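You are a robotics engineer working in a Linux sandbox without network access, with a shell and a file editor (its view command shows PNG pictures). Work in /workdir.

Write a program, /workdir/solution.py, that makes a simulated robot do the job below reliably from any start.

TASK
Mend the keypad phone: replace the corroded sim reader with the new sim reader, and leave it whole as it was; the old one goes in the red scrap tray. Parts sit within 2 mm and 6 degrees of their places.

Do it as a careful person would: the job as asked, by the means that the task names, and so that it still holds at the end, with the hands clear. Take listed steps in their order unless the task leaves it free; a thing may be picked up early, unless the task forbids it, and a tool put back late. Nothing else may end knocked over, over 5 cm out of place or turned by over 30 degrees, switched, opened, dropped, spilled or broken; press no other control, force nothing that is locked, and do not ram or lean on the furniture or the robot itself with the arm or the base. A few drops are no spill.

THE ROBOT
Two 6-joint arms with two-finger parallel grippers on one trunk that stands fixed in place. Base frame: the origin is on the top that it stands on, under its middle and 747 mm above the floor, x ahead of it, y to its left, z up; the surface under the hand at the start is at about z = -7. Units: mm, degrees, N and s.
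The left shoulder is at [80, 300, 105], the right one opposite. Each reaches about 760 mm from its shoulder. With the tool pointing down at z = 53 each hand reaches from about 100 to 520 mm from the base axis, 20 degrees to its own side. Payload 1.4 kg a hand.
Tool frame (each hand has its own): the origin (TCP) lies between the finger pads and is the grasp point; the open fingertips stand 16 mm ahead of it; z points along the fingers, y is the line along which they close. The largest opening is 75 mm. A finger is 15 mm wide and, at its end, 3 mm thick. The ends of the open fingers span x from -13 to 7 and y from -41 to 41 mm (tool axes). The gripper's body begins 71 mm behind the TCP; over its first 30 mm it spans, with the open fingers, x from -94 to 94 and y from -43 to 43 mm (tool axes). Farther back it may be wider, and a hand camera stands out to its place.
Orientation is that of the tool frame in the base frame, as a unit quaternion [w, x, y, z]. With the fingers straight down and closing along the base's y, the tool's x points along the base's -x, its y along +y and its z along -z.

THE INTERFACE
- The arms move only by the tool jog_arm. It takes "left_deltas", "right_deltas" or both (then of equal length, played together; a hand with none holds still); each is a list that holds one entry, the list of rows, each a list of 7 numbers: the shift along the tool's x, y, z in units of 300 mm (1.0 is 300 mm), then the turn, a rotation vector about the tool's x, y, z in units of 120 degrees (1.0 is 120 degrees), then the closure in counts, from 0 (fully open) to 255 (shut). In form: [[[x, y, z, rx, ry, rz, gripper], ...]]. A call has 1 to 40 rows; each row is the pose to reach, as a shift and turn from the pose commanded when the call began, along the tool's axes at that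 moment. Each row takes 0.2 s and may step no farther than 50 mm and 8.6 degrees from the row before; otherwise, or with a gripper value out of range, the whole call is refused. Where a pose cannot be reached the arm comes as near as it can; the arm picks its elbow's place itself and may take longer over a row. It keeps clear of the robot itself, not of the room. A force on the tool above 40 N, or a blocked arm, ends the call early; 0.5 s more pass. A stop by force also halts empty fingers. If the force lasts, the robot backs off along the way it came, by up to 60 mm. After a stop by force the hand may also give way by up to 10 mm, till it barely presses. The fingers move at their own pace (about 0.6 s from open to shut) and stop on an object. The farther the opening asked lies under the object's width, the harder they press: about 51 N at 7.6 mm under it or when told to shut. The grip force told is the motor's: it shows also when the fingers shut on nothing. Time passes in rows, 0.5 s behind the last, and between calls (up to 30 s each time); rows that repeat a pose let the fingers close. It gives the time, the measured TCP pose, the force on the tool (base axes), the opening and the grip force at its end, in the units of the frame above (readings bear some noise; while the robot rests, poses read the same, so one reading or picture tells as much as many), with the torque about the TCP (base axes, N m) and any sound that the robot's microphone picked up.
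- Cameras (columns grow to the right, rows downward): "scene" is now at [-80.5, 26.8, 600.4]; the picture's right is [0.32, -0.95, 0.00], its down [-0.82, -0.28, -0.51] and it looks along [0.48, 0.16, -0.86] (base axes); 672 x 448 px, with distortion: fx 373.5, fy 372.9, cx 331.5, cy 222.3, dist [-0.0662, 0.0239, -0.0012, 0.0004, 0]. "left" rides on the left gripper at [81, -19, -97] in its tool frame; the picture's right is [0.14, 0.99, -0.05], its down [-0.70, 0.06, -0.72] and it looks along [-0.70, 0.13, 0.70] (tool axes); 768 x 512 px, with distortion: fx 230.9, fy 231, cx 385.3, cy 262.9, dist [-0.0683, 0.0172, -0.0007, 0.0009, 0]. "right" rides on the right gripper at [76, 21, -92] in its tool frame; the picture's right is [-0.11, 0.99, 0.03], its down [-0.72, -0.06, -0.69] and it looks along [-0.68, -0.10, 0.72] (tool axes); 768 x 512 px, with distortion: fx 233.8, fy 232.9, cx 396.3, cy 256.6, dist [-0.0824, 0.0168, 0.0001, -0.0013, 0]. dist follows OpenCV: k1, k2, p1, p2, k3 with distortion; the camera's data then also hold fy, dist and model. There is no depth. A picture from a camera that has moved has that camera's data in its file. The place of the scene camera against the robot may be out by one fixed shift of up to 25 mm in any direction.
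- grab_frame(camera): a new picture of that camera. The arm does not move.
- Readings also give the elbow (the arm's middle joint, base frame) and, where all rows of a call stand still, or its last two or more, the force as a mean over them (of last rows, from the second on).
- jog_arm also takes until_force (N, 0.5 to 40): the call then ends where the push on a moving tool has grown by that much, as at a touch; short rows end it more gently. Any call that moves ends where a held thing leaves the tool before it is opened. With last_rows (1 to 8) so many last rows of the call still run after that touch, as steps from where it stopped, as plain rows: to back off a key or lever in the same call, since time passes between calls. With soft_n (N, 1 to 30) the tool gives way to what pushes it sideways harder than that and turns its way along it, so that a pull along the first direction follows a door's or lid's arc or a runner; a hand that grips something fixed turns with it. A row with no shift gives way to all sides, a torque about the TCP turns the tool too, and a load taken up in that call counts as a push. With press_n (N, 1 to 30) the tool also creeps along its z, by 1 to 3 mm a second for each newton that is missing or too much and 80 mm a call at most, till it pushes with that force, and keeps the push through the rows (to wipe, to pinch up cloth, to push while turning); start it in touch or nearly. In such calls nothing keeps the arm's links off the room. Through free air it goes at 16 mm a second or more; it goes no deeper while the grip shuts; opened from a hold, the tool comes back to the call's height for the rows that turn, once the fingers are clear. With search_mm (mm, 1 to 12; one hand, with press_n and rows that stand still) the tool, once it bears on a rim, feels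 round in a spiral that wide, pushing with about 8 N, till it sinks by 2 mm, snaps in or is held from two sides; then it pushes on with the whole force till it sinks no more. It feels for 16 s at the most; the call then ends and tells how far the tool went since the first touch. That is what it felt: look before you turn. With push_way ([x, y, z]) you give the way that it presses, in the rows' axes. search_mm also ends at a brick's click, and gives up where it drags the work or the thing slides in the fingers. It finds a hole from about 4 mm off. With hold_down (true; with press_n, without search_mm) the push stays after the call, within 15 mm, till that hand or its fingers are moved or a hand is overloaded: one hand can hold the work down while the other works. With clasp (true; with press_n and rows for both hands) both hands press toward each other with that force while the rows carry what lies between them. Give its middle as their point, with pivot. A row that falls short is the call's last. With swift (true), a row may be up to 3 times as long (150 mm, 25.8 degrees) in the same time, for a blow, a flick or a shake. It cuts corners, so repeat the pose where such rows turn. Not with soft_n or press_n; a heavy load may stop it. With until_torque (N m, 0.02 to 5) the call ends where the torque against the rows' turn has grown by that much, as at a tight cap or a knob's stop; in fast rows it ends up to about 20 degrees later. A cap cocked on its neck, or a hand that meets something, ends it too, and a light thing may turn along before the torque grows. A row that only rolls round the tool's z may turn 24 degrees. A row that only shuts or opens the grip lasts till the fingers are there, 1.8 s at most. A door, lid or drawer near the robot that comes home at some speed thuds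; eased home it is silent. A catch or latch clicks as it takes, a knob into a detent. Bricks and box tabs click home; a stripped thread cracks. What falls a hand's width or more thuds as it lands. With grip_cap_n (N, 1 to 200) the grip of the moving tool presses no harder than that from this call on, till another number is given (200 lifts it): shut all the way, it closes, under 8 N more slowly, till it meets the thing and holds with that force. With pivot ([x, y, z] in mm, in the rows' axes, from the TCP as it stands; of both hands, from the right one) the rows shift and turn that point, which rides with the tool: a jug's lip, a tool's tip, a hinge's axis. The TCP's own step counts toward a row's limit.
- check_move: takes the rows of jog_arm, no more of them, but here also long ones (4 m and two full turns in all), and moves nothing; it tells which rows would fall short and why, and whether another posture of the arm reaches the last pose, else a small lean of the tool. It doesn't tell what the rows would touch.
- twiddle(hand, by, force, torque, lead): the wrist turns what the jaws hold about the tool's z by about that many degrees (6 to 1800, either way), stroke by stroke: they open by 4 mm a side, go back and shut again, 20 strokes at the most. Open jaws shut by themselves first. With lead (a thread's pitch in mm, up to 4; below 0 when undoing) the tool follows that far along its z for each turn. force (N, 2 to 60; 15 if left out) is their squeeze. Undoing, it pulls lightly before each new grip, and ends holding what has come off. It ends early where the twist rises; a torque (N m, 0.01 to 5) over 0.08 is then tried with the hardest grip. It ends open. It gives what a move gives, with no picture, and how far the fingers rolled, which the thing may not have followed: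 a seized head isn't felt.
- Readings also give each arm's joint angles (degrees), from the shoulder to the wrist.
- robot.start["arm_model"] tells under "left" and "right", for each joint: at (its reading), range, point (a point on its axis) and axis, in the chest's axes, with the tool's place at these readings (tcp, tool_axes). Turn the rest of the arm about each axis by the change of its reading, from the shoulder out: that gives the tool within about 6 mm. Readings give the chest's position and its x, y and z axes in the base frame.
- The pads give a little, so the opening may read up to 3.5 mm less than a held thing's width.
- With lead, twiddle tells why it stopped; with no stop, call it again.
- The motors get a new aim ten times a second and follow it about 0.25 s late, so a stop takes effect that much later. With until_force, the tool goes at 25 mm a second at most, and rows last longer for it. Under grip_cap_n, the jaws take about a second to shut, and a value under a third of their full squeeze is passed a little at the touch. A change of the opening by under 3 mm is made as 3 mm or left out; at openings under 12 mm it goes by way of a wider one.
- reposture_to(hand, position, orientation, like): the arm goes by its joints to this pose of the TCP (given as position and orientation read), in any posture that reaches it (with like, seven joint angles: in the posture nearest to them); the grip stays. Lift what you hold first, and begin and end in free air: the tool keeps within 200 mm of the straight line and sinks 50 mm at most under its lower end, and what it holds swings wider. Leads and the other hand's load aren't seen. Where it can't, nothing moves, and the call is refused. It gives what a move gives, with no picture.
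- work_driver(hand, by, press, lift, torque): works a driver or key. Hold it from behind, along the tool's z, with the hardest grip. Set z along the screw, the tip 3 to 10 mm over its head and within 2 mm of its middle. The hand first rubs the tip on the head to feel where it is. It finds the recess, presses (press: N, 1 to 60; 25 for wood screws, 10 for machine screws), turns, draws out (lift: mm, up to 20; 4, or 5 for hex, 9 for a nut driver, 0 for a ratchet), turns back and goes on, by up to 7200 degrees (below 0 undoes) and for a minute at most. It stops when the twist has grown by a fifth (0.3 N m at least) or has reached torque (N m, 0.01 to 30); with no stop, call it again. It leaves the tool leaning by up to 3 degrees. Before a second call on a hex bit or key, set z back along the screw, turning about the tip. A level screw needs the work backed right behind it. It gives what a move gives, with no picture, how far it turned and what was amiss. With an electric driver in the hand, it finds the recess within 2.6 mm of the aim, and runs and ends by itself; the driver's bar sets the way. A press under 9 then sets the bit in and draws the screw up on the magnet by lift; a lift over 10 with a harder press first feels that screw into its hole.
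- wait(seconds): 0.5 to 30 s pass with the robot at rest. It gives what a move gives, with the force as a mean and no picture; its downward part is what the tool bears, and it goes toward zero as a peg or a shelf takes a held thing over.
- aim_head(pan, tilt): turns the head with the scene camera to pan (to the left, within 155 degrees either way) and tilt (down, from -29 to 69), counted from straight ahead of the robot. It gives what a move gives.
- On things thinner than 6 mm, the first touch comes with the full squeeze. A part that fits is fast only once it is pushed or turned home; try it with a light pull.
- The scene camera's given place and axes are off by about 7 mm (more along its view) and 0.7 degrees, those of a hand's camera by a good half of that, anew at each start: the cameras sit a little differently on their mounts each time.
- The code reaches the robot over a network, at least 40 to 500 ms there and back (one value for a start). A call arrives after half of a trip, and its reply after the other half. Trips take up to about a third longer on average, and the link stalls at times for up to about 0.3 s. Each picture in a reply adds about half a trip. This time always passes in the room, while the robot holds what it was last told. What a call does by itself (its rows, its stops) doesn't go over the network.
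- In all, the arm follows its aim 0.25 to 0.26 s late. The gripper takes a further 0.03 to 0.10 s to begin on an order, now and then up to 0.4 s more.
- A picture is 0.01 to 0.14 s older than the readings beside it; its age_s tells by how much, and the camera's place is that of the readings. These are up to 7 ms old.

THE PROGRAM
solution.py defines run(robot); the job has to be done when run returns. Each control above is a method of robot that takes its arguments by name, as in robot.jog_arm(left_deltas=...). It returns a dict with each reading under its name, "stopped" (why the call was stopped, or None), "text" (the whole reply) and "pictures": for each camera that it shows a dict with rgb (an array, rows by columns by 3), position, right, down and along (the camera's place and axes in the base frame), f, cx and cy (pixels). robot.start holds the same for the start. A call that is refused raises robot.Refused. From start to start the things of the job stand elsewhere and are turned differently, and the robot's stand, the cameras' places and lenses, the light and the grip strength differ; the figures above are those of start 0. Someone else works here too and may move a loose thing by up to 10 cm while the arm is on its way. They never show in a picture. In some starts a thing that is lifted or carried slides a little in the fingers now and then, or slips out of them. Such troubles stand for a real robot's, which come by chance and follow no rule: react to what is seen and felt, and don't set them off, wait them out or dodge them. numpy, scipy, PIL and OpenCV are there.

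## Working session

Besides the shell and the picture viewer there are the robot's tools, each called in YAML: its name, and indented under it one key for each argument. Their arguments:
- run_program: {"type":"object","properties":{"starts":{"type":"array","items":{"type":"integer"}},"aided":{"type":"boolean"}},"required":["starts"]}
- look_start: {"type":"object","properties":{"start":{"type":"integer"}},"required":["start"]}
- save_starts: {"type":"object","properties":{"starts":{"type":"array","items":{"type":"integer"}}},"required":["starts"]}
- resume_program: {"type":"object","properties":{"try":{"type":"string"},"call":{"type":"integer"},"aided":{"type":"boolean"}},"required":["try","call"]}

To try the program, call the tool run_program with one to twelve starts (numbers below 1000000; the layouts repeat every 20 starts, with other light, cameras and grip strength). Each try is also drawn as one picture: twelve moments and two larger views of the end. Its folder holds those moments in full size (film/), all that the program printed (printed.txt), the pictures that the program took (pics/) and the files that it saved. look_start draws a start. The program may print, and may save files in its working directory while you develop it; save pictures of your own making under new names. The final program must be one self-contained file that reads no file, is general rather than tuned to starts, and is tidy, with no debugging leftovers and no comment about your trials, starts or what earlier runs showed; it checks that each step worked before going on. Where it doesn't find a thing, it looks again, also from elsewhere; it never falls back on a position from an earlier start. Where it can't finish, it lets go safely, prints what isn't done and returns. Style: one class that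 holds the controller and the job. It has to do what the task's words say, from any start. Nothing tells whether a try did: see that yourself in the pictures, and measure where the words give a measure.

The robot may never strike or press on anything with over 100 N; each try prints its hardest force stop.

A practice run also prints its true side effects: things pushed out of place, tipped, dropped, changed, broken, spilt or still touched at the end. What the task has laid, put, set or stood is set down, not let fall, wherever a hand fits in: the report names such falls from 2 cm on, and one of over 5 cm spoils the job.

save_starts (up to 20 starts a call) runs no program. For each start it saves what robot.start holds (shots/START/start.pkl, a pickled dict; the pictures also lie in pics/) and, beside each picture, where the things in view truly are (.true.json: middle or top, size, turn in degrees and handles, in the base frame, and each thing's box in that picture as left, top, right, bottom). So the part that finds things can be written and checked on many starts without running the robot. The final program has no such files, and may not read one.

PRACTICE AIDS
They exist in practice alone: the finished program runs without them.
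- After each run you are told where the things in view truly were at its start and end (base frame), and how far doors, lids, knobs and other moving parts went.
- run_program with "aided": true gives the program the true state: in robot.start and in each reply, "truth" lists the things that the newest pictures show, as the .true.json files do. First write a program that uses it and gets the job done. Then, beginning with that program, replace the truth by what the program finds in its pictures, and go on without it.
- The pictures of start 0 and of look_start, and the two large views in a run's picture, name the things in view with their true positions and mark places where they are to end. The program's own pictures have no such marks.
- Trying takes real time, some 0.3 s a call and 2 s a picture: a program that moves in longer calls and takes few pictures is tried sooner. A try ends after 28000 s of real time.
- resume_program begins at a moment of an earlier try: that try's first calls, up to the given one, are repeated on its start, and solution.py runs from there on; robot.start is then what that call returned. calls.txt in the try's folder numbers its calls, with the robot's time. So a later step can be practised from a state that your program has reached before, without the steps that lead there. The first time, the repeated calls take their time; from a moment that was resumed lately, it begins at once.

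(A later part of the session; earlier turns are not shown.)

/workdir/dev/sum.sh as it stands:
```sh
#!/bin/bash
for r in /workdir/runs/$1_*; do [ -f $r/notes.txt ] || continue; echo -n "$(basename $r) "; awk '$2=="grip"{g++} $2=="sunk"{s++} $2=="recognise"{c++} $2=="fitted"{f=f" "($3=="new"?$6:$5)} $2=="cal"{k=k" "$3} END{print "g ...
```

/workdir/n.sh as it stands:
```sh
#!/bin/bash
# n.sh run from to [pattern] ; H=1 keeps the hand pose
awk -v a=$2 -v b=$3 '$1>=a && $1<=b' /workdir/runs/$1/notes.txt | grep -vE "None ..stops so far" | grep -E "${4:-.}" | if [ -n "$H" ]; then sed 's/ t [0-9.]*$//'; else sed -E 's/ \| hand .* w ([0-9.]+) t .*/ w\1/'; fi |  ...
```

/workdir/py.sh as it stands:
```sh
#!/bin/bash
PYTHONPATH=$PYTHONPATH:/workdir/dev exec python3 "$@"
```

```bash
cd /workdir && dev/sum.sh 021; grep -h "gauge" runs/021_*/notes.txt | cut -d'|' -f1; grep -h "see battery" runs/02[01]_*/notes.txt runs/019_*/notes.txt | cut -d'|' -f1 | awk '{print $11}' | sort -n | awk '{printf "%s ", $1}'
```

```text
021_start239 grips 6 sunk 3 recog 2 fitted  0.35 0.58 0.66 cal  0.90 0.78 0.79 0.89 0.92 0.81
021_start245 grips 6 sunk 3 recog 1 fitted  0.29 0.89 0.75 cal  0.88 0.75 0.80 0.84 0.83
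021_start316 grips 6 sunk 3 recog 1 fitted  0.26 0.67 0.84 cal  0.87 0.76 0.80 0.79 0.88 0.88
021_start400 grips 6 sunk 3 recog 1 fitted  0.38 0.83 0.40 cal  0.90 0.79 0.79 0.87 0.91 0.88
021_start401 grips 6 sunk 3 recog 1 fitted  0.40 0.65 0.43 cal  0.91 0.77 0.82 0.81 0.93 0.92
021_start403 grips 6 sunk 3 recog 2 fitted  0.45 1.00 0.78 cal  0.83 0.75 0.79 0.84 0.90 0.84
021_start409 grips 6 sunk 3 recog 2 fitted  0.32 0.78 0.41 cal  0.86 0.78 0.81 0.89 0.89
252 TROUBLE cover the top of the cover is not where it seemed | hand [48.85 117.47 24.65 -1.68 -2.12 0.10] F [-0.3, 0.3, 0.0] w 4.
021_start413 grips 6 sunk 3 recog 1 fitted  0.40 0.57 0.48 cal  0.88 0.77 0.78 0.82 0.92 0.91
135 ! shift/find/view_from_above/travel/route/can_follow None ["left hand would fall short: row 9, 10, 11 (row 9: the arm would meet the robot's body; short by 20.0 mm an
136 ! shift/find/view_from_above/travel/route/can_follow None ["left hand would fall short: row 9, 10, 11, 12 (row 9: the arm would meet the robot's body; short by 25.0 m
137 ! shift/find/view_from_above/travel/route/can_follow None ["left hand would fall short: row 9, 10, 11 (row 9: the arm would meet the robot's body; short by 32.0 mm an
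138 ! shift/find/view_from_above/travel/route/can_follow None ["left hand would fall short: row 8, 9, 10, 11, 12 (row 8: the arm would meet the robot's body; short by 18.
139 ! shift/find/view_from_above/travel/route/can_follow None ["left hand would fall short: row 9, 10, 11 (row 9: the arm would meet the robot's body; short by 27.0 mm an
140 ! shift/find/view_from_above/travel/route/can_follow None ["left hand would fall short: row 9, 10, 11 (row 9: the arm would meet the robot's body; short by 13.0 mm an
141 ! shift/find/view_from_above/travel/route/can_follow None ["left hand would fall short: row 8, 9, 10, 11 (row 8: the arm would meet the robot's body; short by 4.0 mm 
142 ! shift/find/view_from_above/travel/route/can_follow None ["left hand would fall short: row 8, 9, 10, 11 (row 8: the arm would meet the robot's body; short by 7.0 mm 
143 ! shift/find/view_from_above/travel/route/can_follow None ["left hand would fall short: row 8, 9, 10, 11 (row 8: the arm would meet the robot's body; short by 14.0 mm
144 ! shift/find/view_from_above/travel/route/can_follow None ["left hand would fall short: row 8, 9, 10, 11 (row 8: the arm would meet the robot's body; short by 8.0 mm 
145 ! shift/find/view_from_above/travel/route/can_follow None ["left hand would fall short: row 8, 9, 10, 11 (row 8: the arm would meet the robot's body; short by 17.0 mm
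146 ! shift/find/view_from_above/travel/route/can_follow None ["left hand would fall short: row 8, 9, 10, 11 (row 8: the arm would meet the robot's body; short by 9.0 mm 
147 ! shift/find/view_from_above/travel/route/can_follow None ["left hand would fall short: row 8, 9, 10, 11 (row 8: the arm would meet the robot's body; short by 20.0 mm
148 ! shift/find/view_from_above/travel/route/can_follow None ["left hand would fall short: row 8, 9, 10, 11 (row 8: the arm would meet the robot's body; short by 4.0 mm 
149 ! shift/find/view_from_above/travel/route/can_follow None ["left hand would fall short: row 8, 9, 10 (row 8: the arm would meet the robot's body; short by 17.0 mm and
150 ! shift/find/view_from_above/travel/route/can_follow None ["left hand would fall short: row 10 (row 10: the arm would meet the robot's body; short by 26.0 mm and 1.0 
151 ! shift/find/view_from_above/travel/route/can_follow None ["left hand would fall short: row 9, 10 (row 9: the arm would meet the robot's body; short by 28.0 mm and 2.
152 ! shift/find/view_from_above/travel/route/can_follow None ["left hand would fall short: row 8, 9, 10 (row 8: the arm would meet the robot's body; short by 16.0 mm and
153 ! shift/find/view_from_above/travel/route/can_follow None ["left hand would fall short: row 8, 9, 10, 11 (row 8: the arm would meet the robot's body; short by 16.0 mm
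021_start417 grips 6 sunk 3 recog 1 fitted  0.38 0.34 1.03 cal  0.80 0.80 0.80 0.85 0.89 0.88
021_start419 grips 6 sunk 3 recog 3 fitted  0.39 0.46 0.22 cal  0.91 0.79 0.78 0.87 0.94 0.84
021_start428 grips 9 sunk 2 recog 123 fitted  0.21 0.85 cal  0.86 0.78 0.80 0.84 0.86 0.88
258 TROUBLE cover stopped in row 18 (left hand): the held thing left the tool; the commanded pose is now the measured one | hand [
588 TROUBLE cover the cover was not found | hand [20.81 300.38 60.28 -0.12 -23.59 0.02] F [2.0, -1.8, 1.0] w 74.70 t 949.00
723 TROUBLE cover the cover was not found | hand [18.61 297.92 61.90 -0.36 -23.45 -0.16] F [-0.8, 1.4, -1.2] w 75.00 t 1208.80
825 TROUBLE cover the cover was not found | hand [19.07 298.95 62.55 -0.42 -23.61 0.16] F [1.3, -0.8, 1.3] w 75.00 t 1412.60
927 TROUBLE cover the cover was not found | hand [17.86 300.59 61.53 -0.31 -23.81 0.08] F [0.0, -1.6, -0.4] w 75.00 t 1615.20
1033 TROUBLE cover the cover was not found | hand [18.70 299.37 61.42 -0.44 -23.50 0.04] F [-0.2, 0.7, -0.2] w 75.00 t 1822.60
1133 TROUBLE cover the cover was not found | hand [20.55 298.51 61.79 -0.50 -23.92 0.35] F [-0.5, 0.7, 0.1] w 75.00 t 2026.00
258 ! shift/fit/lower_into_seat/travel/glide stopped in row 18 (left hand): the held thing left the tool; the commanded pose is now the measured one ['stopped in row 18 (
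541 ! shift/park/confirm/find/view_from_above/travel/route/can_follow None ["left hand would fall short: row 8, 9, 10 (row 8: the arm would meet the robot's body; short b
542 ! shift/park/confirm/find/view_from_above/travel/route/can_follow None ["left hand would fall short: row 8, 9, 10 (row 8: the arm would meet the robot's body; short b
543 ! shift/park/confirm/find/view_from_above/travel/route/can_follow None ["left hand would fall short: row 9, 10 (row 9: the arm would meet the robot's body; short by 3
544 ! shift/park/confirm/find/view_from_above/travel/route/can_follow None ["left hand would fall short: row 9, 10 (row 9: the arm would meet the robot's body; short by 3
549 ! shift/park/confirm/find/view_from_above/travel/route/can_follow None ["left hand would fall short: row 10, 11, 12 (row 10: the arm would meet the robot's body; shor
550 ! shift/park/confirm/find/view_from_above/travel/route/can_follow None ["left hand would fall short: row 12, 13 (row 12: the arm would meet the robot's body; short by
551 ! shift/park/confirm/find/view_from_above/travel/route/can_follow None ["left hand would fall short: row 11, 12 (row 11: the arm would meet the robot's body; short by
552 ! shift/park/confirm/find/view_from_above/travel/route/can_follow None ["left hand would fall short: row 10, 11, 12 (row 10: the arm would meet the robot's body; shor
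553 ! shift/park/confirm/find/view_from_above/travel/route/can_follow None ["left hand would fall short: row 10, 11, 12 (row 10: the arm would meet the robot's body; shor
554 ! shift/park/confirm/find/view_from_above/travel/route/can_follow None ["left hand would fall short: row 10, 11, 12 (row 10: the arm would meet the robot's body; shor
555 ! shift/park/confirm/find/view_from_above/travel/route/can_follow None ["left hand would fall short: row 10, 11 (row 10: the arm would meet the robot's body; short by
556 ! shift/park/confirm/find/view_from_above/travel/route/can_follow None ["left hand would fall short: row 12 (row 12: the arm would meet the robot's body; short by 33.
557 ! shift/park/confirm/find/view_from_above/travel/route/can_follow None ["left hand would fall short: row 10, 11 (row 10: the arm would meet the robot's body; short by
558 ! shift/park/confirm/find/view_from_above/travel/route/can_follow None ["left hand would fall short: row 11, 12 (row 11: the arm would meet the robot's body; short by
559 ! shift/park/confirm/find/view_from_above/travel/route/can_follow None ["left hand would fall short: row 10, 11 (row 10: the arm would meet the robot's body; short by
560 ! shift/park/confirm/find/view_from_above/travel/route/can_follow None ["left hand would fall short: row 11, 12 (row 11: the arm would meet the robot's body; short by
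670 ! shift/pick/approach/find/view_from_above/travel/glide None ['left hand out of reach, approached as far as the arm can: row 23 (row 23: the arm would meet the other 
672 ! shift/pick/approach/find/view_from_above/travel/feel_slack None ["left hand out of reach, approached as far as the arm can: row 3 (row 3: the arm would meet the rob
702 ! shift/pick/approach/find/view_from_above/travel/route/can_follow None ["left hand would fall short: row 6 (row 6: the arm would meet the robot's body; short by 29.0
703 ! shift/pick/approach/find/view_from_above/travel/route/can_follow None ["left hand would fall short: row 6 (row 6: the arm would meet the robot's body; short by 29.0
704 ! shift/pick/approach/find/view_from_above/travel/route/can_follow None ["left hand would fall short: row 5, 6 (row 5: the arm would meet the robot's body; short by 2
705 ! shift/pick/approach/find/view_from_above/travel/route/can_follow None ["left hand would fall short: row 4, 5, 6 (row 4: the arm would meet the robot's body; short b
706 ! shift/pick/approach/find/view_from_above/travel/route/can_follow None ["left hand would fall short: row 5, 6 (row 5: the arm would meet the robot's body; short by 1
707 ! shift/pick/approach/find/view_from_above/travel/route/can_follow None ["left hand would fall short: row 5, 6 (row 5: the arm would meet the robot's body; short by 1
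708 ! shift/pick/approach/find/view_from_above/travel/route/can_follow None ["left hand would fall short: row 5, 6 (row 5: the arm would meet the robot's body; short by 3
709 ! shift/pick/approach/find/view_from_above/travel/route/can_follow None ["left hand would fall short: row 5, 6 (row 5: the arm would meet the robot's body; short by 1
710 ! shift/pick/approach/find/view_from_above/travel/route/can_follow None ["left hand would fall short: row 6 (row 6: the arm would meet the robot's body; short by 29.0
711 ! shift/pick/approach/find/view_from_above/travel/route/can_follow None ["left hand would fall short: row 6 (row 6: the arm would meet the robot's body; short by 29.0
712 ! shift/pick/approach/find/view_from_above/travel/route/can_follow None ["left hand would fall short: row 5, 6 (row 5: the arm would meet the robot's body; short by 1
713 ! shift/pick/approach/find/view_from_above/travel/route/can_follow None ["left hand would fall short: row 5, 6 (row 5: the arm would meet the robot's body; short by 1
714 ! shift/pick/approach/find/view_from_above/travel/route/can_follow None ["left hand would fall short: row 5, 6 (row 5: the arm would meet the robot's body; short by 2
715 ! shift/pick/approach/find/view_from_above/travel/route/can_follow None ["left hand would fall short: row 5, 6 (row 5: the arm would meet the robot's body; short by 2
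720 ! shift/pick/approach/find/view_from_above/travel/route/can_follow None ["left hand would fall short: row 7, 8, 9, 10 (row 7: the arm would meet the robot's body; sho
721 ! shift/pick/approach/find/view_from_above/travel/route/can_follow None ["left hand would fall short: row 6, 7, 8, 9, 10, 11 (row 6: the arm would meet the robot's bo
722 ! shift/pick/approach/find/view_from_above/travel/route/can_follow None ["left hand would fall short: row 5, 6, 7, 8, 9, 10 (row 5: the arm would meet the robot's bod
723 ! shift/pick/approach/find/view_from_above/travel/route/can_follow None ["left hand would fall short: row 5, 6, 7, 8, 9, 10 (row 5: the arm would meet the robot's bod
774 ! shift/find/view_from_above/travel/glide None ['left hand out of reach, approached as far as the arm can: row 22 (row 22: the arm would meet the other arm; short by 
804 ! shift/find/view_from_above/travel/route/can_follow None ["left hand would fall short: row 6 (row 6: the arm would meet the robot's body; short by 29.0 mm and 0.0 de
805 ! shift/find/view_from_above/travel/route/can_follow None ["left hand would fall short: row 6 (row 6: the arm would meet the robot's body; short by 29.0 mm and 0.0 de
806 ! shift/find/view_from_above/travel/route/can_follow None ["left hand would fall short: row 5, 6 (row 5: the arm would meet the robot's body; short by 32.0 mm and 4.0
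807 ! shift/find/view_from_above/travel/route/can_follow None ["left hand would fall short: row 4, 5, 6 (row 4: the arm would meet the robot's body; short by 9.0 mm and 1
808 ! shift/find/view_from_above/travel/route/can_follow None ["left hand would fall short: row 5, 6 (row 5: the arm would meet the robot's body; short by 15.0 mm and 2.0
809 ! shift/find/view_from_above/travel/route/can_follow None ["left hand would fall short: row 5, 6 (row 5: the arm would meet the robot's body; short by 16.0 mm and 2.0
810 ! shift/find/view_from_above/travel/route/can_follow None ["left hand would fall short: row 5, 6 (row 5: the arm would meet the robot's body; short by 32.0 mm and 8.0
811 ! shift/find/view_from_above/travel/route/can_follow None ["left hand would fall short: row 5, 6 (row 5: the arm would meet the robot's body; short by 14.0 mm and 4.0
812 ! shift/find/view_from_above/travel/route/can_follow None ["left hand would fall short: row 6 (row 6: the arm would meet the robot's body; short by 30.0 mm and 2.0 de
813 ! shift/find/view_from_above/travel/route/can_follow None ["left hand would fall short: row 6 (row 6: the arm would meet the robot's body; short by 30.0 mm and 1.0 de
814 ! shift/find/view_from_above/travel/route/can_follow None ["left hand would fall short: row 5, 6 (row 5: the arm would meet the robot's body; short by 18.0 mm and 2.0
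815 ! shift/find/view_from_above/travel/route/can_follow None ["left hand would fall short: row 5, 6 (row 5: the arm would meet the robot's body; short by 19.0 mm and 1.0
816 ! shift/find/view_from_above/travel/route/can_follow None ["left hand would fall short: row 5, 6 (row 5: the arm would meet the robot's body; short by 22.0 mm and 2.0
817 ! shift/find/view_from_above/travel/route/can_follow None ["left hand would fall short: row 5, 6 (row 5: the arm would meet the robot's body; short by 22.0 mm and 2.0
822 ! shift/find/view_from_above/travel/route/can_follow None ["left hand would fall short: row 7, 8, 9, 10 (row 7: the arm would meet the robot's body; short by 23.0 mm 
823 ! shift/find/view_from_above/travel/route/can_follow None ["left hand would fall short: row 6, 7, 8, 9, 10, 11 (row 6: the arm would meet the robot's body; short by 3
824 ! shift/find/view_from_above/travel/route/can_follow None ["left hand would fall short: row 5, 6, 7, 8, 9, 10 (row 5: the arm would meet the robot's body; short by 25
825 ! shift/find/view_from_above/travel/route/can_follow None ["left hand would fall short: row 5, 6, 7, 8, 9, 10 (row 5: the arm would meet the robot's body; short by 26
876 ! shift/find/view_from_above/travel/glide None ['left hand out of reach, approached as far as the arm can: row 22 (row 22: the arm would meet the other arm; short by 
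906 ! shift/find/view_from_above/travel/route/can_follow None ["left hand would fall short: row 6 (row 6: the arm would meet the robot's body; short by 29.0 mm and 0.0 de
907 ! shift/find/view_from_above/travel/route/can_follow None ["left hand would fall short: row 6 (row 6: the arm would meet the robot's body; short by 29.0 mm and 0.0 de
908 ! shift/find/view_from_above/travel/route/can_follow None ["left hand would fall short: row 5, 6 (row 5: the arm would meet the robot's body; short by 32.0 mm and 4.0
909 ! shift/find/view_from_above/travel/route/can_follow None ["left hand would fall short: row 4, 5, 6 (row 4: the arm would meet the robot's body; short by 8.0 mm and 1
910 ! shift/find/view_from_above/travel/route/can_follow None ["left hand would fall short: row 5, 6 (row 5: the arm would meet the robot's body; short by 15.0 mm and 2.0
911 ! shift/find/view_from_above/travel/route/can_follow None ["left hand would fall short: row 5, 6 (row 5: the arm would meet the robot's body; short by 17.0 mm and 2.0
912 ! shift/find/view_from_above/travel/route/can_follow None ["left hand would fall short: row 5, 6 (row 5: the arm would meet the robot's body; short by 31.0 mm and 8.0
913 ! shift/find/view_from_above/travel/route/can_follow None ["left hand would fall short: row 5, 6 (row 5: the arm would meet the robot's body; short by 14.0 mm and 4.0
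914 ! shift/find/view_from_above/travel/route/can_follow None ["left hand would fall short: row 6 (row 6: the arm would meet the robot's body; short by 30.0 mm and 2.0 de
915 ! shift/find/view_from_above/travel/route/can_follow None ["left hand would fall short: row 6 (row 6: the arm would meet the robot's body; short by 30.0 mm and 1.0 de
916 ! shift/find/view_from_above/travel/route/can_follow None ["left hand would fall short: row 5, 6 (row 5: the arm would meet the robot's body; short by 18.0 mm and 2.0
917 ! shift/find/view_from_above/travel/route/can_follow None ["left hand would fall short: row 5, 6 (row 5: the arm would meet the robot's body; short by 19.0 mm and 1.0
918 ! shift/find/view_from_above/travel/route/can_follow None ["left hand would fall short: row 5, 6 (row 5: the arm would meet the robot's body; short by 22.0 mm and 2.0
919 ! shift/find/view_from_above/travel/route/can_follow None ["left hand would fall short: row 5, 6 (row 5: the arm would meet the robot's body; short by 22.0 mm and 2.0
924 ! shift/find/view_from_above/travel/route/can_follow None ["left hand would fall short: row 7, 8, 9, 10 (row 7: the arm would meet the robot's body; short by 23.0 mm 
925 ! shift/find/view_from_above/travel/route/can_follow None ["left hand would fall short: row 6, 7, 8, 9, 10, 11 (row 6: the arm would meet the robot's body; short by 3
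926 ! shift/find/view_from_above/travel/route/can_follow None ["left hand would fall short: row 5, 6, 7, 8, 9, 10 (row 5: the arm would meet the robot's body; short by 25
927 ! shift/find/view_from_above/travel/route/can_follow None ["left hand would fall short: row 5, 6, 7, 8, 9, 10 (row 5: the arm would meet the robot's body; short by 24
982 ! shift/find/view_from_above/travel/glide None ['left hand out of reach, approached as far as the arm can: row 22 (row 22: the arm would meet the other arm; short by 
1012 ! shift/find/view_from_above/travel/route/can_follow None ["left hand would fall short: row 6 (row 6: the arm would meet the robot's body; short by 29.0 mm and 0.0 d
1013 ! shift/find/view_from_above/travel/route/can_follow None ["left hand would fall short: row 6 (row 6: the arm would meet the robot's body; short by 29.0 mm and 0.0 d
1014 ! shift/find/view_from_above/travel/route/can_follow None ["left hand would fall short: row 5, 6 (row 5: the arm would meet the robot's body; short by 30.0 mm and 4.
1015 ! shift/find/view_from_above/travel/route/can_follow None ["left hand would fall short: row 4, 5, 6 (row 4: the arm would meet the robot's body; short by 7.0 mm and 
1016 ! shift/find/view_from_above/travel/route/can_follow None ["left hand would fall short: row 5, 6 (row 5: the arm would meet the robot's body; short by 15.0 mm and 2.
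1017 ! shift/find/view_from_above/travel/route/can_follow None ["left hand would fall short: row 5, 6 (row 5: the arm would meet the robot's body; short by 16.0 mm and 2.
1018 ! shift/find/view_from_above/travel/route/can_follow None ["left hand would fall short: row 5, 6 (row 5: the arm would meet the robot's body; short by 31.0 mm and 8.
1019 ! shift/find/view_from_above/travel/route/can_follow None ["left hand would fall short: row 5, 6 (row 5: the arm would meet the robot's body; short by 13.0 mm and 3.
1020 ! shift/find/view_from_above/travel/route/can_follow None ["left hand would fall short: row 6 (row 6: the arm would meet the robot's body; short by 30.0 mm and 2.0 d
1021 ! shift/find/view_from_above/travel/route/can_follow None ["left hand would fall short: row 6 (row 6: the arm would meet the robot's body; short by 30.0 mm and 1.0 d
1022 ! shift/find/view_from_above/travel/route/can_follow None ["left hand would fall short: row 5, 6 (row 5: the arm would meet the robot's body; short by 18.0 mm and 2.
1023 ! shift/find/view_from_above/travel/route/can_follow None ["left hand would fall short: row 5, 6 (row 5: the arm would meet the robot's body; short by 19.0 mm and 1.
1024 ! shift/find/view_from_above/travel/route/can_follow None ["left hand would fall short: row 5, 6 (row 5: the arm would meet the robot's body; short by 22.0 mm and 2.
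1025 ! shift/find/view_from_above/travel/route/can_follow None ["left hand would fall short: row 5, 6 (row 5: the arm would meet the robot's body; short by 22.0 mm and 2.
1030 ! shift/find/view_from_above/travel/route/can_follow None ["left hand would fall short: row 7, 8, 9, 10 (row 7: the arm would meet the robot's body; short by 23.0 mm
1031 ! shift/find/view_from_above/travel/route/can_follow None ["left hand would fall short: row 6, 7, 8, 9, 10, 11 (row 6: the arm would meet the robot's body; short by 
1032 ! shift/find/view_from_above/travel/route/can_follow None ["left hand would fall short: row 5, 6, 7, 8, 9, 10 (row 5: the arm would meet the robot's body; short by 2
1033 ! shift/find/view_from_above/travel/route/can_follow None ["left hand would fall short: row 5, 6, 7, 8, 9, 10 (row 5: the arm would meet the robot's body; short by 2
1084 ! shift/find/view_from_above/travel/glide None ['left hand out of reach, approached as far as the arm can: row 22 (row 22: the arm would meet the other arm; short by
1114 ! shift/find/view_from_above/travel/route/can_follow None ["left hand would fall short: row 6 (row 6: the arm would meet the robot's body; short by 27.0 mm and 0.0 d
1115 ! shift/find/view_from_above/travel/route/can_follow None ["left hand would fall short: row 6 (row 6: the arm would meet the robot's body; short by 26.0 mm and 0.0 d
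1116 ! shift/find/view_from_above/travel/route/can_follow None ["left hand would fall short: row 5, 6 (row 5: the arm would meet the robot's body; short by 32.0 mm and 4.
1117 ! shift/find/view_from_above/travel/route/can_follow None ["left hand would fall short: row 5, 6 (row 5: the arm would meet the robot's body; short by 14.0 mm and 2.
1118 ! shift/find/view_from_above/travel/route/can_follow None ["left hand would fall short: row 5, 6 (row 5: the arm would meet the robot's body; short by 32.0 mm and 8.
1119 ! shift/find/view_from_above/travel/route/can_follow None ["left hand would fall short: row 5, 6 (row 5: the arm would meet the robot's body; short by 13.0 mm and 3.
1120 ! shift/find/view_from_above/travel/route/can_follow None ["left hand would fall short: row 6 (row 6: the arm would meet the robot's body; short by 28.0 mm and 1.0 d
1121 ! shift/find/view_from_above/travel/route/can_follow None ["left hand would fall short: row 6 (row 6: the arm would meet the robot's body; short by 28.0 mm and 1.0 d
1122 ! shift/find/view_from_above/travel/route/can_follow None ["left hand would fall short: row 5, 6 (row 5: the arm would meet the robot's body; short by 17.0 mm and 1.
1123 ! shift/find/view_from_above/travel/route/can_follow None ["left hand would fall short: row 5, 6 (row 5: the arm would meet the robot's body; short by 16.0 mm and 1.
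1124 ! shift/find/view_from_above/travel/route/can_follow None ["left hand would fall short: row 5, 6 (row 5: the arm would meet the robot's body; short by 21.0 mm and 2.
1125 ! shift/find/view_from_above/travel/route/can_follow None ["left hand would fall short: row 5, 6 (row 5: the arm would meet the robot's body; short by 21.0 mm and 2.
1130 ! shift/find/view_from_above/travel/route/can_follow None ["left hand would fall short: row 7, 8, 9, 10 (row 7: the arm would meet the robot's body; short by 22.0 mm
1131 ! shift/find/view_from_above/travel/route/can_follow None ["left hand would fall short: row 6, 7, 8, 9, 10, 11 (row 6: the arm would meet the robot's body; short by 
1132 ! shift/find/view_from_above/travel/route/can_follow None ["left hand would fall short: row 5, 6, 7, 8, 9, 10 (row 5: the arm would meet the robot's body; short by 2
1133 ! shift/find/view_from_above/travel/route/can_follow None ["left hand would fall short: row 5, 6, 7, 8, 9, 10 (row 5: the arm would meet the robot's body; short by 2
021_start434 grips 5 sunk 1 recog 1 fitted  0.25 cal  0.87 0.80 0.80 0.89 0.88
213 TROUBLE battery the phone is out of reach | hand [-20.17 108.12 45.87 1.15 5.04 0.35] F [3.6, -2.4, 0.3] w 32.00 t 303.20
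214 TROUBLE battery the phone is out of reach | hand [-19.81 107.96 46.21 1.12 4.98 0.34] F [-1.1, 1.5, 0.0] w 32.00 t 304.80
215 TROUBLE battery the phone is out of reach | hand [-19.85 107.97 46.22 1.12 4.98 0.34] F [-1.1, 0.3, -0.4] w 32.00 t 306.10
216 TROUBLE battery the phone is out of reach | hand [-19.85 107.97 46.22 1.12 4.98 0.34] F [-0.8, 0.6, 0.4] w 32.00 t 307.50
217 TROUBLE battery the phone is out of reach | hand [-19.85 107.97 46.22 1.12 4.98 0.34] F [-0.7, 0.7, -0.3] w 32.00 t 308.90
218 TROUBLE battery the phone is out of reach | hand [-19.85 107.97 46.22 1.12 4.98 0.34] F [-1.1, 0.4, 0.2] w 32.00 t 310.30
219 TROUBLE battery the phone is out of reach | hand [-19.85 107.97 46.22 1.12 4.98 0.34] F [-1.0, -0.1, -0.8] w 32.00 t 311.60
92 gauge 0.37 
89 gauge 1.04 
88 gauge 0.83 
94 gauge 0.82 
98 gauge -0.06 
94 gauge 0.57 
103 gauge 0.49 
101 gauge 0.23 
104 gauge 0.18 
88 gauge 0.66 
100 gauge 0.49 
96 gauge 0.03 
-1.23 -0.98 -0.83 -0.74 -0.72 -0.67 -0.66 -0.65 -0.64 -0.64 -0.63 -0.62 -0.62 -0.61 -0.60 -0.58 -0.58 -0.58 -0.57 -0.57 -0.57 -0.56 -0.55 -0.55 -0.55 -0.54 -0.53 -0.51 -0.51 -0.50 -0.50 -0.49 -0.48 -0.48 -0.46 -0.46 -0.44 -0.44 -0.43 -0.43 -0.43 -0.42 -0.41 -0.41 -0.39 -0.38 -0.38 -0.38 -0.37 -0.37 -0.34 -0.31 -0.27 -0.26 -0.12 -0.01 0.03 0.04 0.26 0.26 0.46 0.70 0.74 0.77 0.79 0.80 0.81 0.82 0.84 0.86 0.89 0.90 0.91 0.92 0.92 0.93 0.94 0.95 0.96 0.97 0.97 0.98 0.98 0.99 1.00 1.01 1.02 1.07 1.12 1.13 1.13 1.14 1.14 1.15 1.15 1.16 1.16 1.16 1.16 1.17 1.17 1.17 1.21 1.23 1.24 1.24 1.29 1.29 1.29 1.32 1.34 1.39 1.42 1.45 1.45 1.46 1.57 1.61 1.62 1.70 4.17 4.96 
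```

```bash
cd /workdir && cat dev/sum.sh; sed -i 's/grep -vE "None ..stops so far"/grep -vE "None ..stops so far|can_follow"/' n.sh; H=1 ./n.sh 021_start428 250 545 | grep -v " phone " | cut -c1-200 | head -60
```

```text
#!/bin/bash
for r in /workdir/runs/$1_*; do [ -f $r/notes.txt ] || continue; echo -n "$(basename $r) "; awk '$2=="grip"{g++} $2=="sunk"{s++} $2=="recognise"{c++} $2=="fitted"{f=f" "($3=="new"?$6:$5)} $2=="cal"{k=k" "$3} END{print "grips",g,"sunk",s,"recog",c,"fitted",f,"cal",k}' $r/notes.txt; grep -h TROUBLE $r/notes.txt | cut -c1-130; grep -h "^[0-9]* ! " $r/notes.txt | grep -vE "pull None..'heard: pop|press None..'heard: snap" | cut -c1-170; done
252 servo [-0.01 -0.09 0.60 0.32 -0.12 0.33] | hand [-209.47 -42.66 6.87 0.32 -0.12 0.34] F [-0.5, 3.6, -0.5] w 59.70
253 grip cover 48.65 7 | hand [-209.47 -42.66 6.95 0.32 -0.12 0.34] F [-0.4, 3.5, 0.0] w 48.30
254 hold [0.03 0.12 6.31 -0.32 0.12 -0.33] | hand [-209.47 -42.66 6.95 0.32 -0.12 0.34] F [-0.4, 3.5, 0.0] w 48.30
254 held 0.92 [0.13 -0.11 6.25 -0.13 0.16 -0.46] free [0.13 -0.11 6.25 -0.23 0.16 -0.47] | hand [-209.47 -42.66 6.95 0.32 -0.12 0.34] F [-0.4, 3.5, 0.0] w 48.30
256 held 0.87 [-0.13 -0.19 6.87 -0.25 0.39 -0.50] free [-0.19 -0.19 7.00 -0.38 0.44 -0.50] | hand [-209.79 -41.70 48.34 0.95 -0.11 0.26] F [-0.8, 2.9, -2.2] w 48.30
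258 ! shift/fit/lower_into_seat/travel/glide stopped in row 18 (left hand): the held thing left the tool; the commanded pose is now the measured one ['stopped in row 18 (left hand): the held thing lef
258 TROUBLE cover stopped in row 18 (left hand): the held thing left the tool; the commanded pose is now the measured one | hand [0.08 0.26 52.31 -0.17 -0.57 0.59] F [-0.2, 1.3, -0.4] w 16.80
265 slack [0.43 0.54 0.89 0.66 0.74 0.60] [0.05 -0.18 -0.41 -0.03 0.04 -0.17] | hand [-2.00 11.57 55.25 1.20 1.79 0.82] F [4.1, -6.7, 1.0] w 0.00
269 recognise cover [0.77 0.64 0.47 0.47 0.40] [-34.76 -37.26 45.36 3.47 -2.52 -4.16] | hand [-14.90 0.72 62.04 0.06 0.13 -0.22] F [1.6, -0.7, -0.7] w 75.00
273 recognise cover [1.23 0.59 0.41 0.39 0.39] [-19.61 -38.84 26.02 49.08 -4.42 -2.79] | hand [-53.51 0.68 61.41 -0.21 -0.27 -0.15] F [0.1, -1.6, 0.2] w 75.00
277 see cover 0.77 1.25 0.99 [-20.49 -38.51 26.83 49.14 -4.41 -3.10] [-0.88 0.32 0.81 0.07 0.14 -0.26] | hand [-19.85 -39.42 40.46 -0.02 -1.77 -3.83] F [-0.5, -0.4, -0.7] w 65.10
287 top cover 4.13 [-0.15 -7.25 4.33 -50.52 1.53 -0.17] | hand [-21.14 -46.50 24.16 -1.30 -1.17 -4.07] F [-1.4, 1.8, 3.0] w 3.90
317 servo [0.72 -23.26 15.24 -5.93 -0.63 -0.06] | hand [-22.80 -62.10 39.40 -5.98 -2.86 -4.46] F [0.6, -3.8, 4.8] w 59.70
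346 servo [1.34 -6.00 10.93 -1.56 -0.20 -0.04] | hand [-21.94 -45.40 46.09 -2.13 -2.53 -4.52] F [1.0, -2.0, 5.2] w 50.10
348 rails [2.74 6.79 14.85 -51.32 0.09 -0.02] | hand [-22.01 -45.81 45.90 -2.14 -2.46 -4.54] F [-5.6, 6.4, 2.7] w 50.10
348 grip cover 48.65 7 | hand [-22.01 -45.81 45.90 -2.14 -2.46 -4.54] F [-5.6, 6.4, 2.7] w 50.10
378 servo [1.47 -12.80 22.23 -5.17 -1.60 0.41] | hand [-22.05 -51.65 46.39 -5.18 -3.80 -4.01] F [0.9, -0.8, 8.2] w 59.70
407 servo [1.11 -9.44 8.50 -1.48 -0.38 -0.06] | hand [-22.17 -48.87 43.66 -2.03 -2.70 -4.54] F [-0.3, 0.3, 2.3] w 50.70
409 rails [2.75 2.37 16.02 -51.28 -0.07 0.06] | hand [-22.17 -49.58 43.33 -2.11 -2.64 -4.53] F [-4.7, 5.6, 2.5] w 50.70
409 grip cover 48.65 7 | hand [-22.17 -49.58 43.33 -2.11 -2.64 -4.53] F [-4.7, 5.6, 2.5] w 50.70
439 servo [1.25 -15.57 19.44 -5.08 -1.07 0.17] | hand [-22.27 -54.42 44.60 -5.11 -3.26 -4.25] F [2.1, -3.0, 8.0] w 59.40
468 servo [1.38 -11.87 7.06 -2.67 -1.11 -0.22] | hand [-21.90 -51.31 42.22 -3.20 -3.48 -4.68] F [-1.2, 0.6, 0.5] w 50.40
470 rails [3.12 0.36 16.62 -52.40 -0.93 0.30] | hand [-21.90 -51.38 42.21 -3.26 -3.45 -4.69] F [-3.9, 4.3, 3.0] w 50.40
470 grip cover 48.65 6.00 | hand [-21.90 -51.38 42.21 -3.26 -3.45 -4.69] F [-3.9, 4.3, 3.0] w 50.40
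471 hold [-3.32 12.96 -10.07 3.07 1.59 0.15] | hand [-21.89 -51.42 42.10 -3.21 -3.47 -4.71] F [-3.9, 4.3, 3.0] w 50.40
471 held 0.09 [-3.33 0.00 -10.27 0.00 3.59 0.00] free [-2.25 0.73 -6.31 -0.09 3.12 2.82] | hand [-21.89 -51.42 42.10 -3.21 -3.47 -4.71] F [-3.9, 4.3, 3.0] w 50.40
473 held 0.07 [-3.33 0.00 -10.27 0.00 3.59 0.00] free [-2.91 1.04 -9.13 0.01 6.58 2.65] | hand [-22.48 -51.36 71.23 -3.22 -3.40 -4.71] F [3.3, -4.2, 2.0] w 50.70
477 held 0.05 [-3.33 0.00 -10.27 0.00 3.59 0.00] free [-6.62 1.23 -8.95 0.00 3.69 0.11] | hand [-204.94 -38.58 28.65 0.16 -3.85 -0.19] F [0.0, -2.8, -0.5] w 50.70
485 parked [-207.61 -31.02 -7.40 4.11 -0.16 -0.17] | hand [-204.96 -31.78 3.04 4.10 -3.75 -0.30] F [-0.4, 3.3, 4.0] w 50.70
488 see cover 0.02 0.00 0.00 [-210.31 -35.71 -8.84 -0.02 0.28 -3.70] [-2.70 -4.69 -1.44 -0.02 0.28 -3.53] | hand [-205.33 -26.41 4.41 5.20 -3.77 -0.47] F [-0.3, -1.5, 1.2] w 62.70
492 recognise cover [0.69 0.55 0.54 0.52 0.51] [-29.37 -35.93 35.63 -1.08 -5.91 -12.66] | hand [-221.92 -29.84 60.79 -0.19 -0.35 -0.29] F [0.4, -3.9, 1.6] w 74.70
496 recognise cover [0.73 0.62 0.59 0.52 0.50] [-38.98 -27.03 8.89 -2.45 -10.22 169.99] | hand [-223.60 1.27 61.00 -0.26 -0.32 0.07] F [1.5, -3.3, 1.6] w 74.70
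500 recognise cover [0.87 0.62 0.61 0.59 0.56] [5.87 -42.64 31.01 -2.08 1.39 -10.58] | hand [-139.09 -0.50 61.33 -0.19 -0.41 0.00] F [1.3, -3.0, 0.1] w 74.70
504 recognise cover [0.62 0.54 0.49 0.43 0.37] [-34.57 -26.26 19.28 -0.73 36.60 -144.32] | hand [-258.02 -113.91 64.17 -3.59 -11.06 -34.53] F [0.6, -7.1, 2.6] w 74.70
508 recognise cover [0.86 0.72 0.71 0.59 0.59] [-42.34 -33.22 38.06 -4.54 -2.94 -10.14] | hand [-173.40 -115.04 61.22 -3.20 -11.08 -34.96] F [1.1, -5.1, 1.2] w 74.70
512 recognise cover [0.50 0.49 0.48 0.46 0.41] [-30.34 -37.88 30.49 -5.86 -5.62 169.74] | hand [-53.16 0.91 60.64 -0.28 -0.52 -0.06] F [2.3, -4.7, 1.8] w 74.70
516 recognise cover [0.00 0.00 0.00 0.00 0.00] [-263.20 31.85 38.24 -2.86 -3.28 94.31] | hand [-223.88 151.11 61.37 -0.42 -0.27 -0.16] F [-0.1, -4.5, 2.1] w 74.70
520 recognise cover [0.00 0.00 0.00 0.00 0.00] [-130.64 148.77 52.21 -0.39 -0.42 115.87] | hand [-138.03 151.25 59.10 -0.03 -0.40 0.08] F [1.2, -2.9, 1.9] w 74.70
524 recognise cover [0.73 0.55 0.48 0.48 0.48] [-31.91 -38.77 29.81 0.11 -49.15 164.98] | hand [-88.60 -114.40 62.88 -3.38 -11.23 -34.65] F [1.1, -5.9, 2.6] w 74.70
528 recognise cover [0.00 0.00 0.00 0.00 0.00] [-61.50 183.39 25.46 0.39 -0.46 -64.31] | hand [-55.71 149.89 62.85 -0.05 -0.47 -0.13] F [3.4, -2.9, 1.4] w 74.70
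532 recognise cover [0.71 0.65 0.55 0.46 0.35] [-25.16 -38.41 18.47 -1.40 4.08 -9.46] | hand [19.09 1.19 64.41 -0.09 -2.15 -0.14] F [3.6, -3.6, 1.8] w 74.70
536 recognise cover [0.59 0.55 0.53 0.50 0.47] [156.16 -94.33 15.67 -3.07 7.19 165.37] | hand [14.85 -94.05 52.90 -4.93 -9.11 -59.57] F [5.3, -8.4, 2.2] w 74.70
540 recognise cover [0.00 0.00 0.00 0.00 0.00] [-51.57 157.56 47.14 -0.50 -0.21 -64.28] | hand [22.22 149.98 61.44 -0.25 -2.77 -0.38] F [2.4, -1.6, 1.1] w 74.70
```

```bash
cd /workdir && H=1 ./n.sh 021_start409 240 270 | grep -v " phone " | cut -c1-200 | head; cat dev/pics.py
```

```text
240 see battery 0.79 1.23 0.00 [-12.64 0.08 34.64 0.14 -0.67 -0.12] [0.04 -0.12 -0.09 0.14 -0.67 -0.30] | hand [-13.05 1.18 45.07 0.94 -0.42 0.31] F [2.7, -3.3, 1.1] w 48.10
240 fitted battery True 0.78 [0.15 0.08 -0.60 0.14 -0.67 -0.12] | hand [-13.05 1.18 45.07 0.94 -0.42 0.31] F [2.7, -3.3, 1.1] w 48.10
244 see cover 0.89 1.44 0.99 [45.89 120.28 10.03 0.35 -0.26 0.27] [-2.18 -2.55 0.20 0.01 -0.06 -0.38] | hand [48.61 123.04 24.29 0.34 -0.51 0.94] F [1.2, -1.7, -0.5] w 62.90
252 TROUBLE cover the top of the cover is not where it seemed | hand [48.85 117.47 24.65 -1.68 -2.12 0.10] F [-0.3, 0.3, 0.0] w 4.20
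257 see cover 0.00 0.00 0.00 [43.65 119.53 9.22 0.35 -0.13 -0.27] [-2.23 -0.75 -0.80 0.00 0.13 -0.54] | hand [45.76 120.01 24.82 -0.09 -0.40 0.11] F [-0.3, 0.7, -0.8] w 62.70
261 recognise cover [1.32 1.30 1.26 1.26 0.59] [99.18 73.91 7.63 0.76 -1.55 1.11] | hand [31.23 119.16 61.68 0.03 -0.15 0.16] F [2.0, -1.9, 0.6] w 74.60
265 see cover 0.76 1.22 0.99 [95.42 72.58 9.62 0.08 0.34 0.28] [-3.76 -1.32 1.99 -0.69 1.89 -0.83] | hand [98.38 73.13 23.80 -0.04 -0.21 0.87] F [-3.9, 2.5, 0.1] w 61.60
"""pics.py run i,j,k [half-size mm] : crops round the fingertips with the expected edges"""
from off import *
ims=[];lab=[];a=sys.argv[1:];size=float(a.pop()) if len(a)%2 else 45
for run,idx in zip(a[::2],a[1::2]):
    idx=range(*map(int,idx.split('-'))) if '-' in idx else [int(x) for x in idx.split(',')]
    for j in shots(run,idx):
        v=j.snap();pts=[]
        if os.environ.get('E'):
            if j.held:j.places[j.held]=j.hand@j.in_hand
            pts=[edge_pixels(v,j.edges(v,n,p),p)[0] for n,p in [('phone',np.eye(4)),*j.places.items()]]
        h=v.focal[0]*size/135
        ims.append(draw(v,pts,crop=around(v,j.hand[:3,3]-(0,0,5),h),k=190/h,gain=1.3) if size else draw(v,pts,k=.62,gain=1.2));lab.append(f'{run[9:]}:{j.i} {j.tag}')
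mont(ims,min(len(ims),5 if size else 4),'/workdir/v/a.png',labels=lab)
```

```bash
cd /workdir && sed -i "s/grep -vE \"pull None/grep -vE \"can_follow|pull None/; s/cut -c1-170; done/cut -c1-170 | head -5; done/; s/cut -c1-130;/cut -c1-130 | head -5;/" dev/sum.sh && ./py.sh dev/pics.py 021_start428 256,269,273,277,471,500,512,532 0; grep -H "left the tool" runs/*/notes.txt | grep TROUBLE | sed -E 's/runs.//; s/.notes.txt//; s/\(left hand\).*\| hand/hand/; s/F \[.*\] w/w/' | cut -c1-150
```

```text
012_start4:155 TROUBLE new reader stopped in row 3 hand [-76.58 183.77 43.56 0.07 0.05 33.18] w 0.00 t 220.80
014_start214:375 TROUBLE cover stopped in row 6 hand [-181.91 53.31 51.97 0.23 0.28 0.11] w 6.20 t 574.80
014_start214:406 TROUBLE cover stopped in row 12 hand [-16.05 4.57 53.49 -0.81 -1.17 -0.82] w 12.00 t 619.50
016_start223:312 TROUBLE cover stopped in row 10 hand [-36.30 55.52 50.36 -0.58 -0.33 -0.11] w 17.30 t 467.40
017_start226:443 TROUBLE cover stopped in row 7 hand [-127.59 -95.77 50.44 -0.34 -0.08 -0.36] w 11.40 t 564.80
021_start428:258 TROUBLE cover stopped in row 18 hand [0.08 0.26 52.31 -0.17 -0.57 0.59] w 16.80 t 374.90
```

View /workdir/v/a.png

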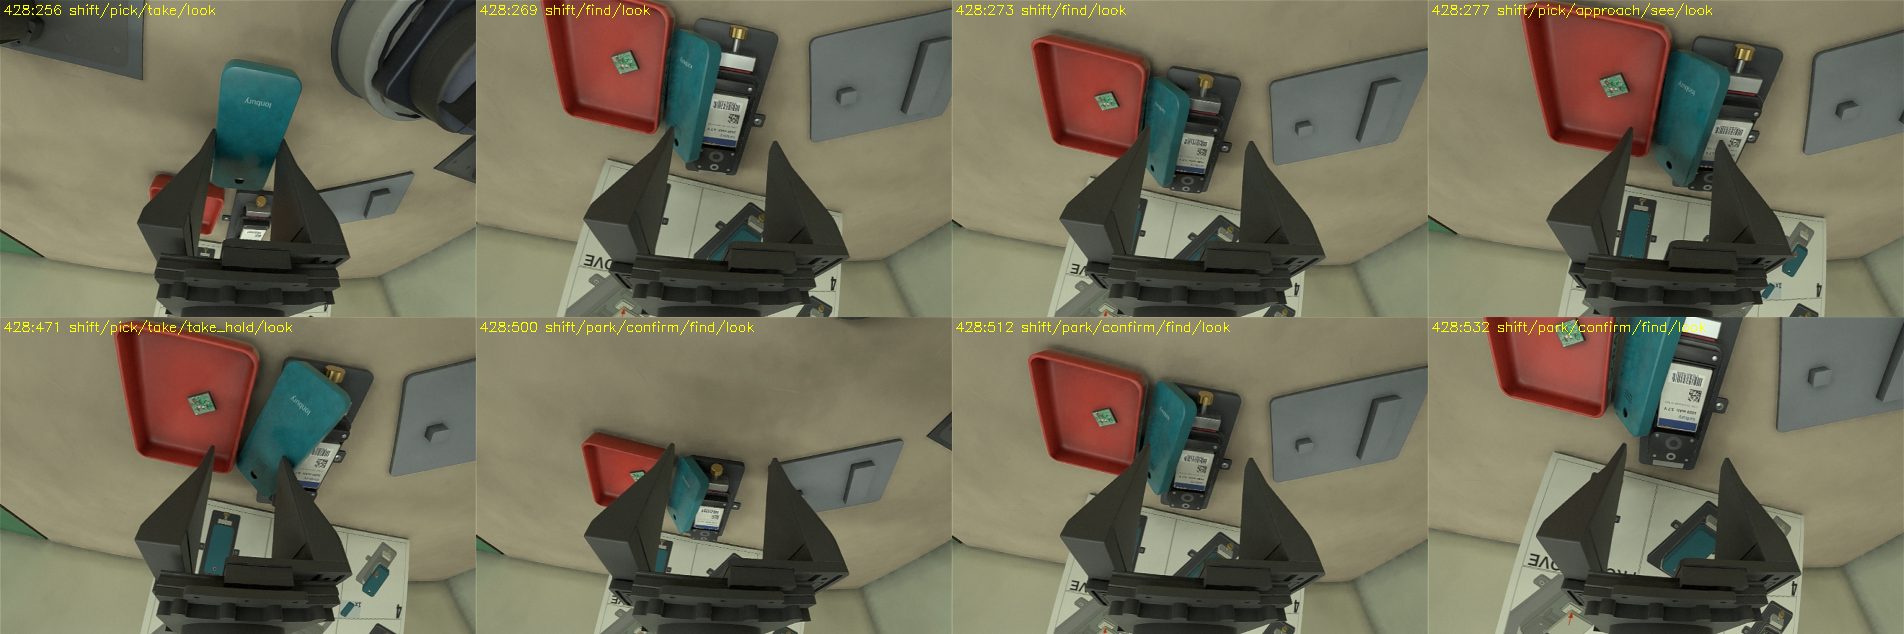

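```bash
cd /workdir && cat dev/lastdrop.py dev/drop2.py && ./py.sh dev/lastdrop.py 18 | cut -c1-200
```

```text
from off import *
ims=[];lab=[]
for run in runs(int(sys.argv[1])):
    if len(sys.argv)>2 and run.split('start')[1] not in sys.argv[2:]:continue
    L=open(f'/workdir/runs/{run}/notes.txt').read().split('\n')
    k=max([i for i,l in enumerate(L) if ' DROP ' in l or 'left the tool' in l],default=None)
    if k is None:continue
    R=[l for l in L[k:] if ' recognise ' in l]
    if not R:continue
    ok=[l for l in R[:4] if float(re.search(r'\[([\d.]+)',l)[1])>1];l=(ok or R)[0]
    print(run,L[k].split('|')[0],'\n   ',l.split('|')[0])
    j=shots(run,[int(l.split()[0])])[0];v=j.snap();h=v.focal[0]*95/135
    ims.append(draw(v,[],crop=around(v,j.hand[:3,3]-(0,0,25),h),k=150/h,gain=1.3));lab.append(run[9:])
mont(ims,6,'/workdir/v/a.png',labels=lab)


_travel = PhoneRepair.travel


def travel(s, goals):
    if s.held and getattr(s, 'armed', None) is not None and s.in_step:
        goals = list(goals); d, s.armed = s.armed, None
        top = raised(goals[0], max(s.hand[2, 3] - goals[0][2, 3], 0))
        g = gap(s.hand, top)
        s.glide(moved(s.hand, g * max(1 - d / norm(g[:3]), 0.05)))
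        s.note('DROP', s.held, d, numbers(s.hand))
        s.set_opening(s.opening + 8); s.set_opening(0); s.in_step = False
        raise RuntimeError('drop')
    return _travel(s, goals)


def job(s):
    rng = np.random.default_rng(int(np.asarray(s.robot.start['pictures']['left']['rgb']).sum()))
    try:
        s.prepare()
        for k in range(3):
            s.shift('cover', s.park)
            s.tray = pose(0, -190)
            s.armed = float(rng.uniform(15, 85))
            s.shift('cover', s.fit)
        print('ALL OK')
    except RuntimeError as e:
        print('Stopped', e)
    s.withdraw()


PhoneRepair.travel = travel; PhoneRepair.run = job
018_start262 79 DROP cover 17.72 [-13.43 11.51 50.36 -0.54 -1.06 -0.17]  
    100 recognise cover [1.08 0.46 0.43 0.43 0.42] [-13.94 38.86 27.73 -50.02 -4.20 1.31] 
018_start263 77 DROP cover 33.40 [-19.93 26.49 54.29 -0.37 -0.95 -0.09]  
    98 recognise cover [1.17 1.17 1.17 1.16 0.64] [-15.42 84.11 11.71 0.24 -0.17 -5.64] 
018_start264 296 DROP cover 57.39 [-55.59 -10.06 50.07 -0.39 -0.99 0.01]  
    309 recognise cover [0.64 0.61 0.54 0.52 0.51] [-31.99 -33.70 9.01 -0.78 -2.41 -15.09] 
018_start265 83 DROP cover 20.52 [-17.43 8.64 51.88 -0.61 -0.70 0.04]  
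    96 recognise cover [1.01 1.01 0.70 0.48 0.47] [-22.82 78.59 11.73 0.09 0.00 8.40] 
018_start267 330 DROP cover 36.96 [-35.28 10.01 50.82 -0.48 -0.74 -0.07]  
    343 recognise cover [1.11 0.41 0.34 0.30 0.00] [-35.70 35.25 25.86 -49.12 -6.40 6.59] 
018_start268 76 DROP cover 19.70 [-18.98 -3.42 48.51 -0.27 -0.42 -0.09]  
    89 recognise cover [0.75 0.54 0.50 0.40 0.39] [-36.48 -40.23 41.99 6.28 -5.49 -6.68] 
018_start269 78 DROP cover 35.29 [8.57 33.56 49.87 -0.56 -0.31 0.61]  
    91 recognise cover [0.47 0.44 0.29 0.25 0.00] [13.73 47.99 31.23 1.34 -54.94 -170.83] 
018_start270 214 DROP cover 36.57 [-35.42 -6.43 53.43 -0.70 -0.63 -0.24]  
    227 recognise cover [1.16 1.16 0.89 0.67 0.66] [-35.00 -81.87 6.60 -7.05 -0.59 -2.09] 
018_start272 526 DROP cover 22.83 [-18.65 13.09 50.71 -0.60 0.14 -0.18]  
    539 recognise cover [0.43 0.43 0.40 0.37 0.37] [-20.40 41.83 21.97 -3.91 -5.63 2.95] 
018_start274 74 DROP cover 68.71 [-64.89 20.09 50.72 -0.31 -0.33 -0.27]  
    87 recognise cover [0.86 0.86 0.86 0.64 0.34] [-65.27 78.24 12.25 -0.05 0.13 12.87] 
018_start275 316 DROP cover 80.62 [24.61 75.90 51.58 -0.25 0.10 0.88]  
    329 recognise cover [1.17 1.16 1.16 1.16 1.15] [24.31 77.25 8.55 -3.26 -2.38 1.07] 
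018_start279 315 ! shift/pick/take/feel_top/rest_on/settle/step_joints stopped in row 5 (left hand): the held thing left the tool; the commanded pose is now the measured one ['stopped in row 5 (left h
    516 recognise cover [1.05 0.81 0.70 0.58 0.58] [-36.97 -53.32 22.61 -7.42 -48.94 156.32] 
```

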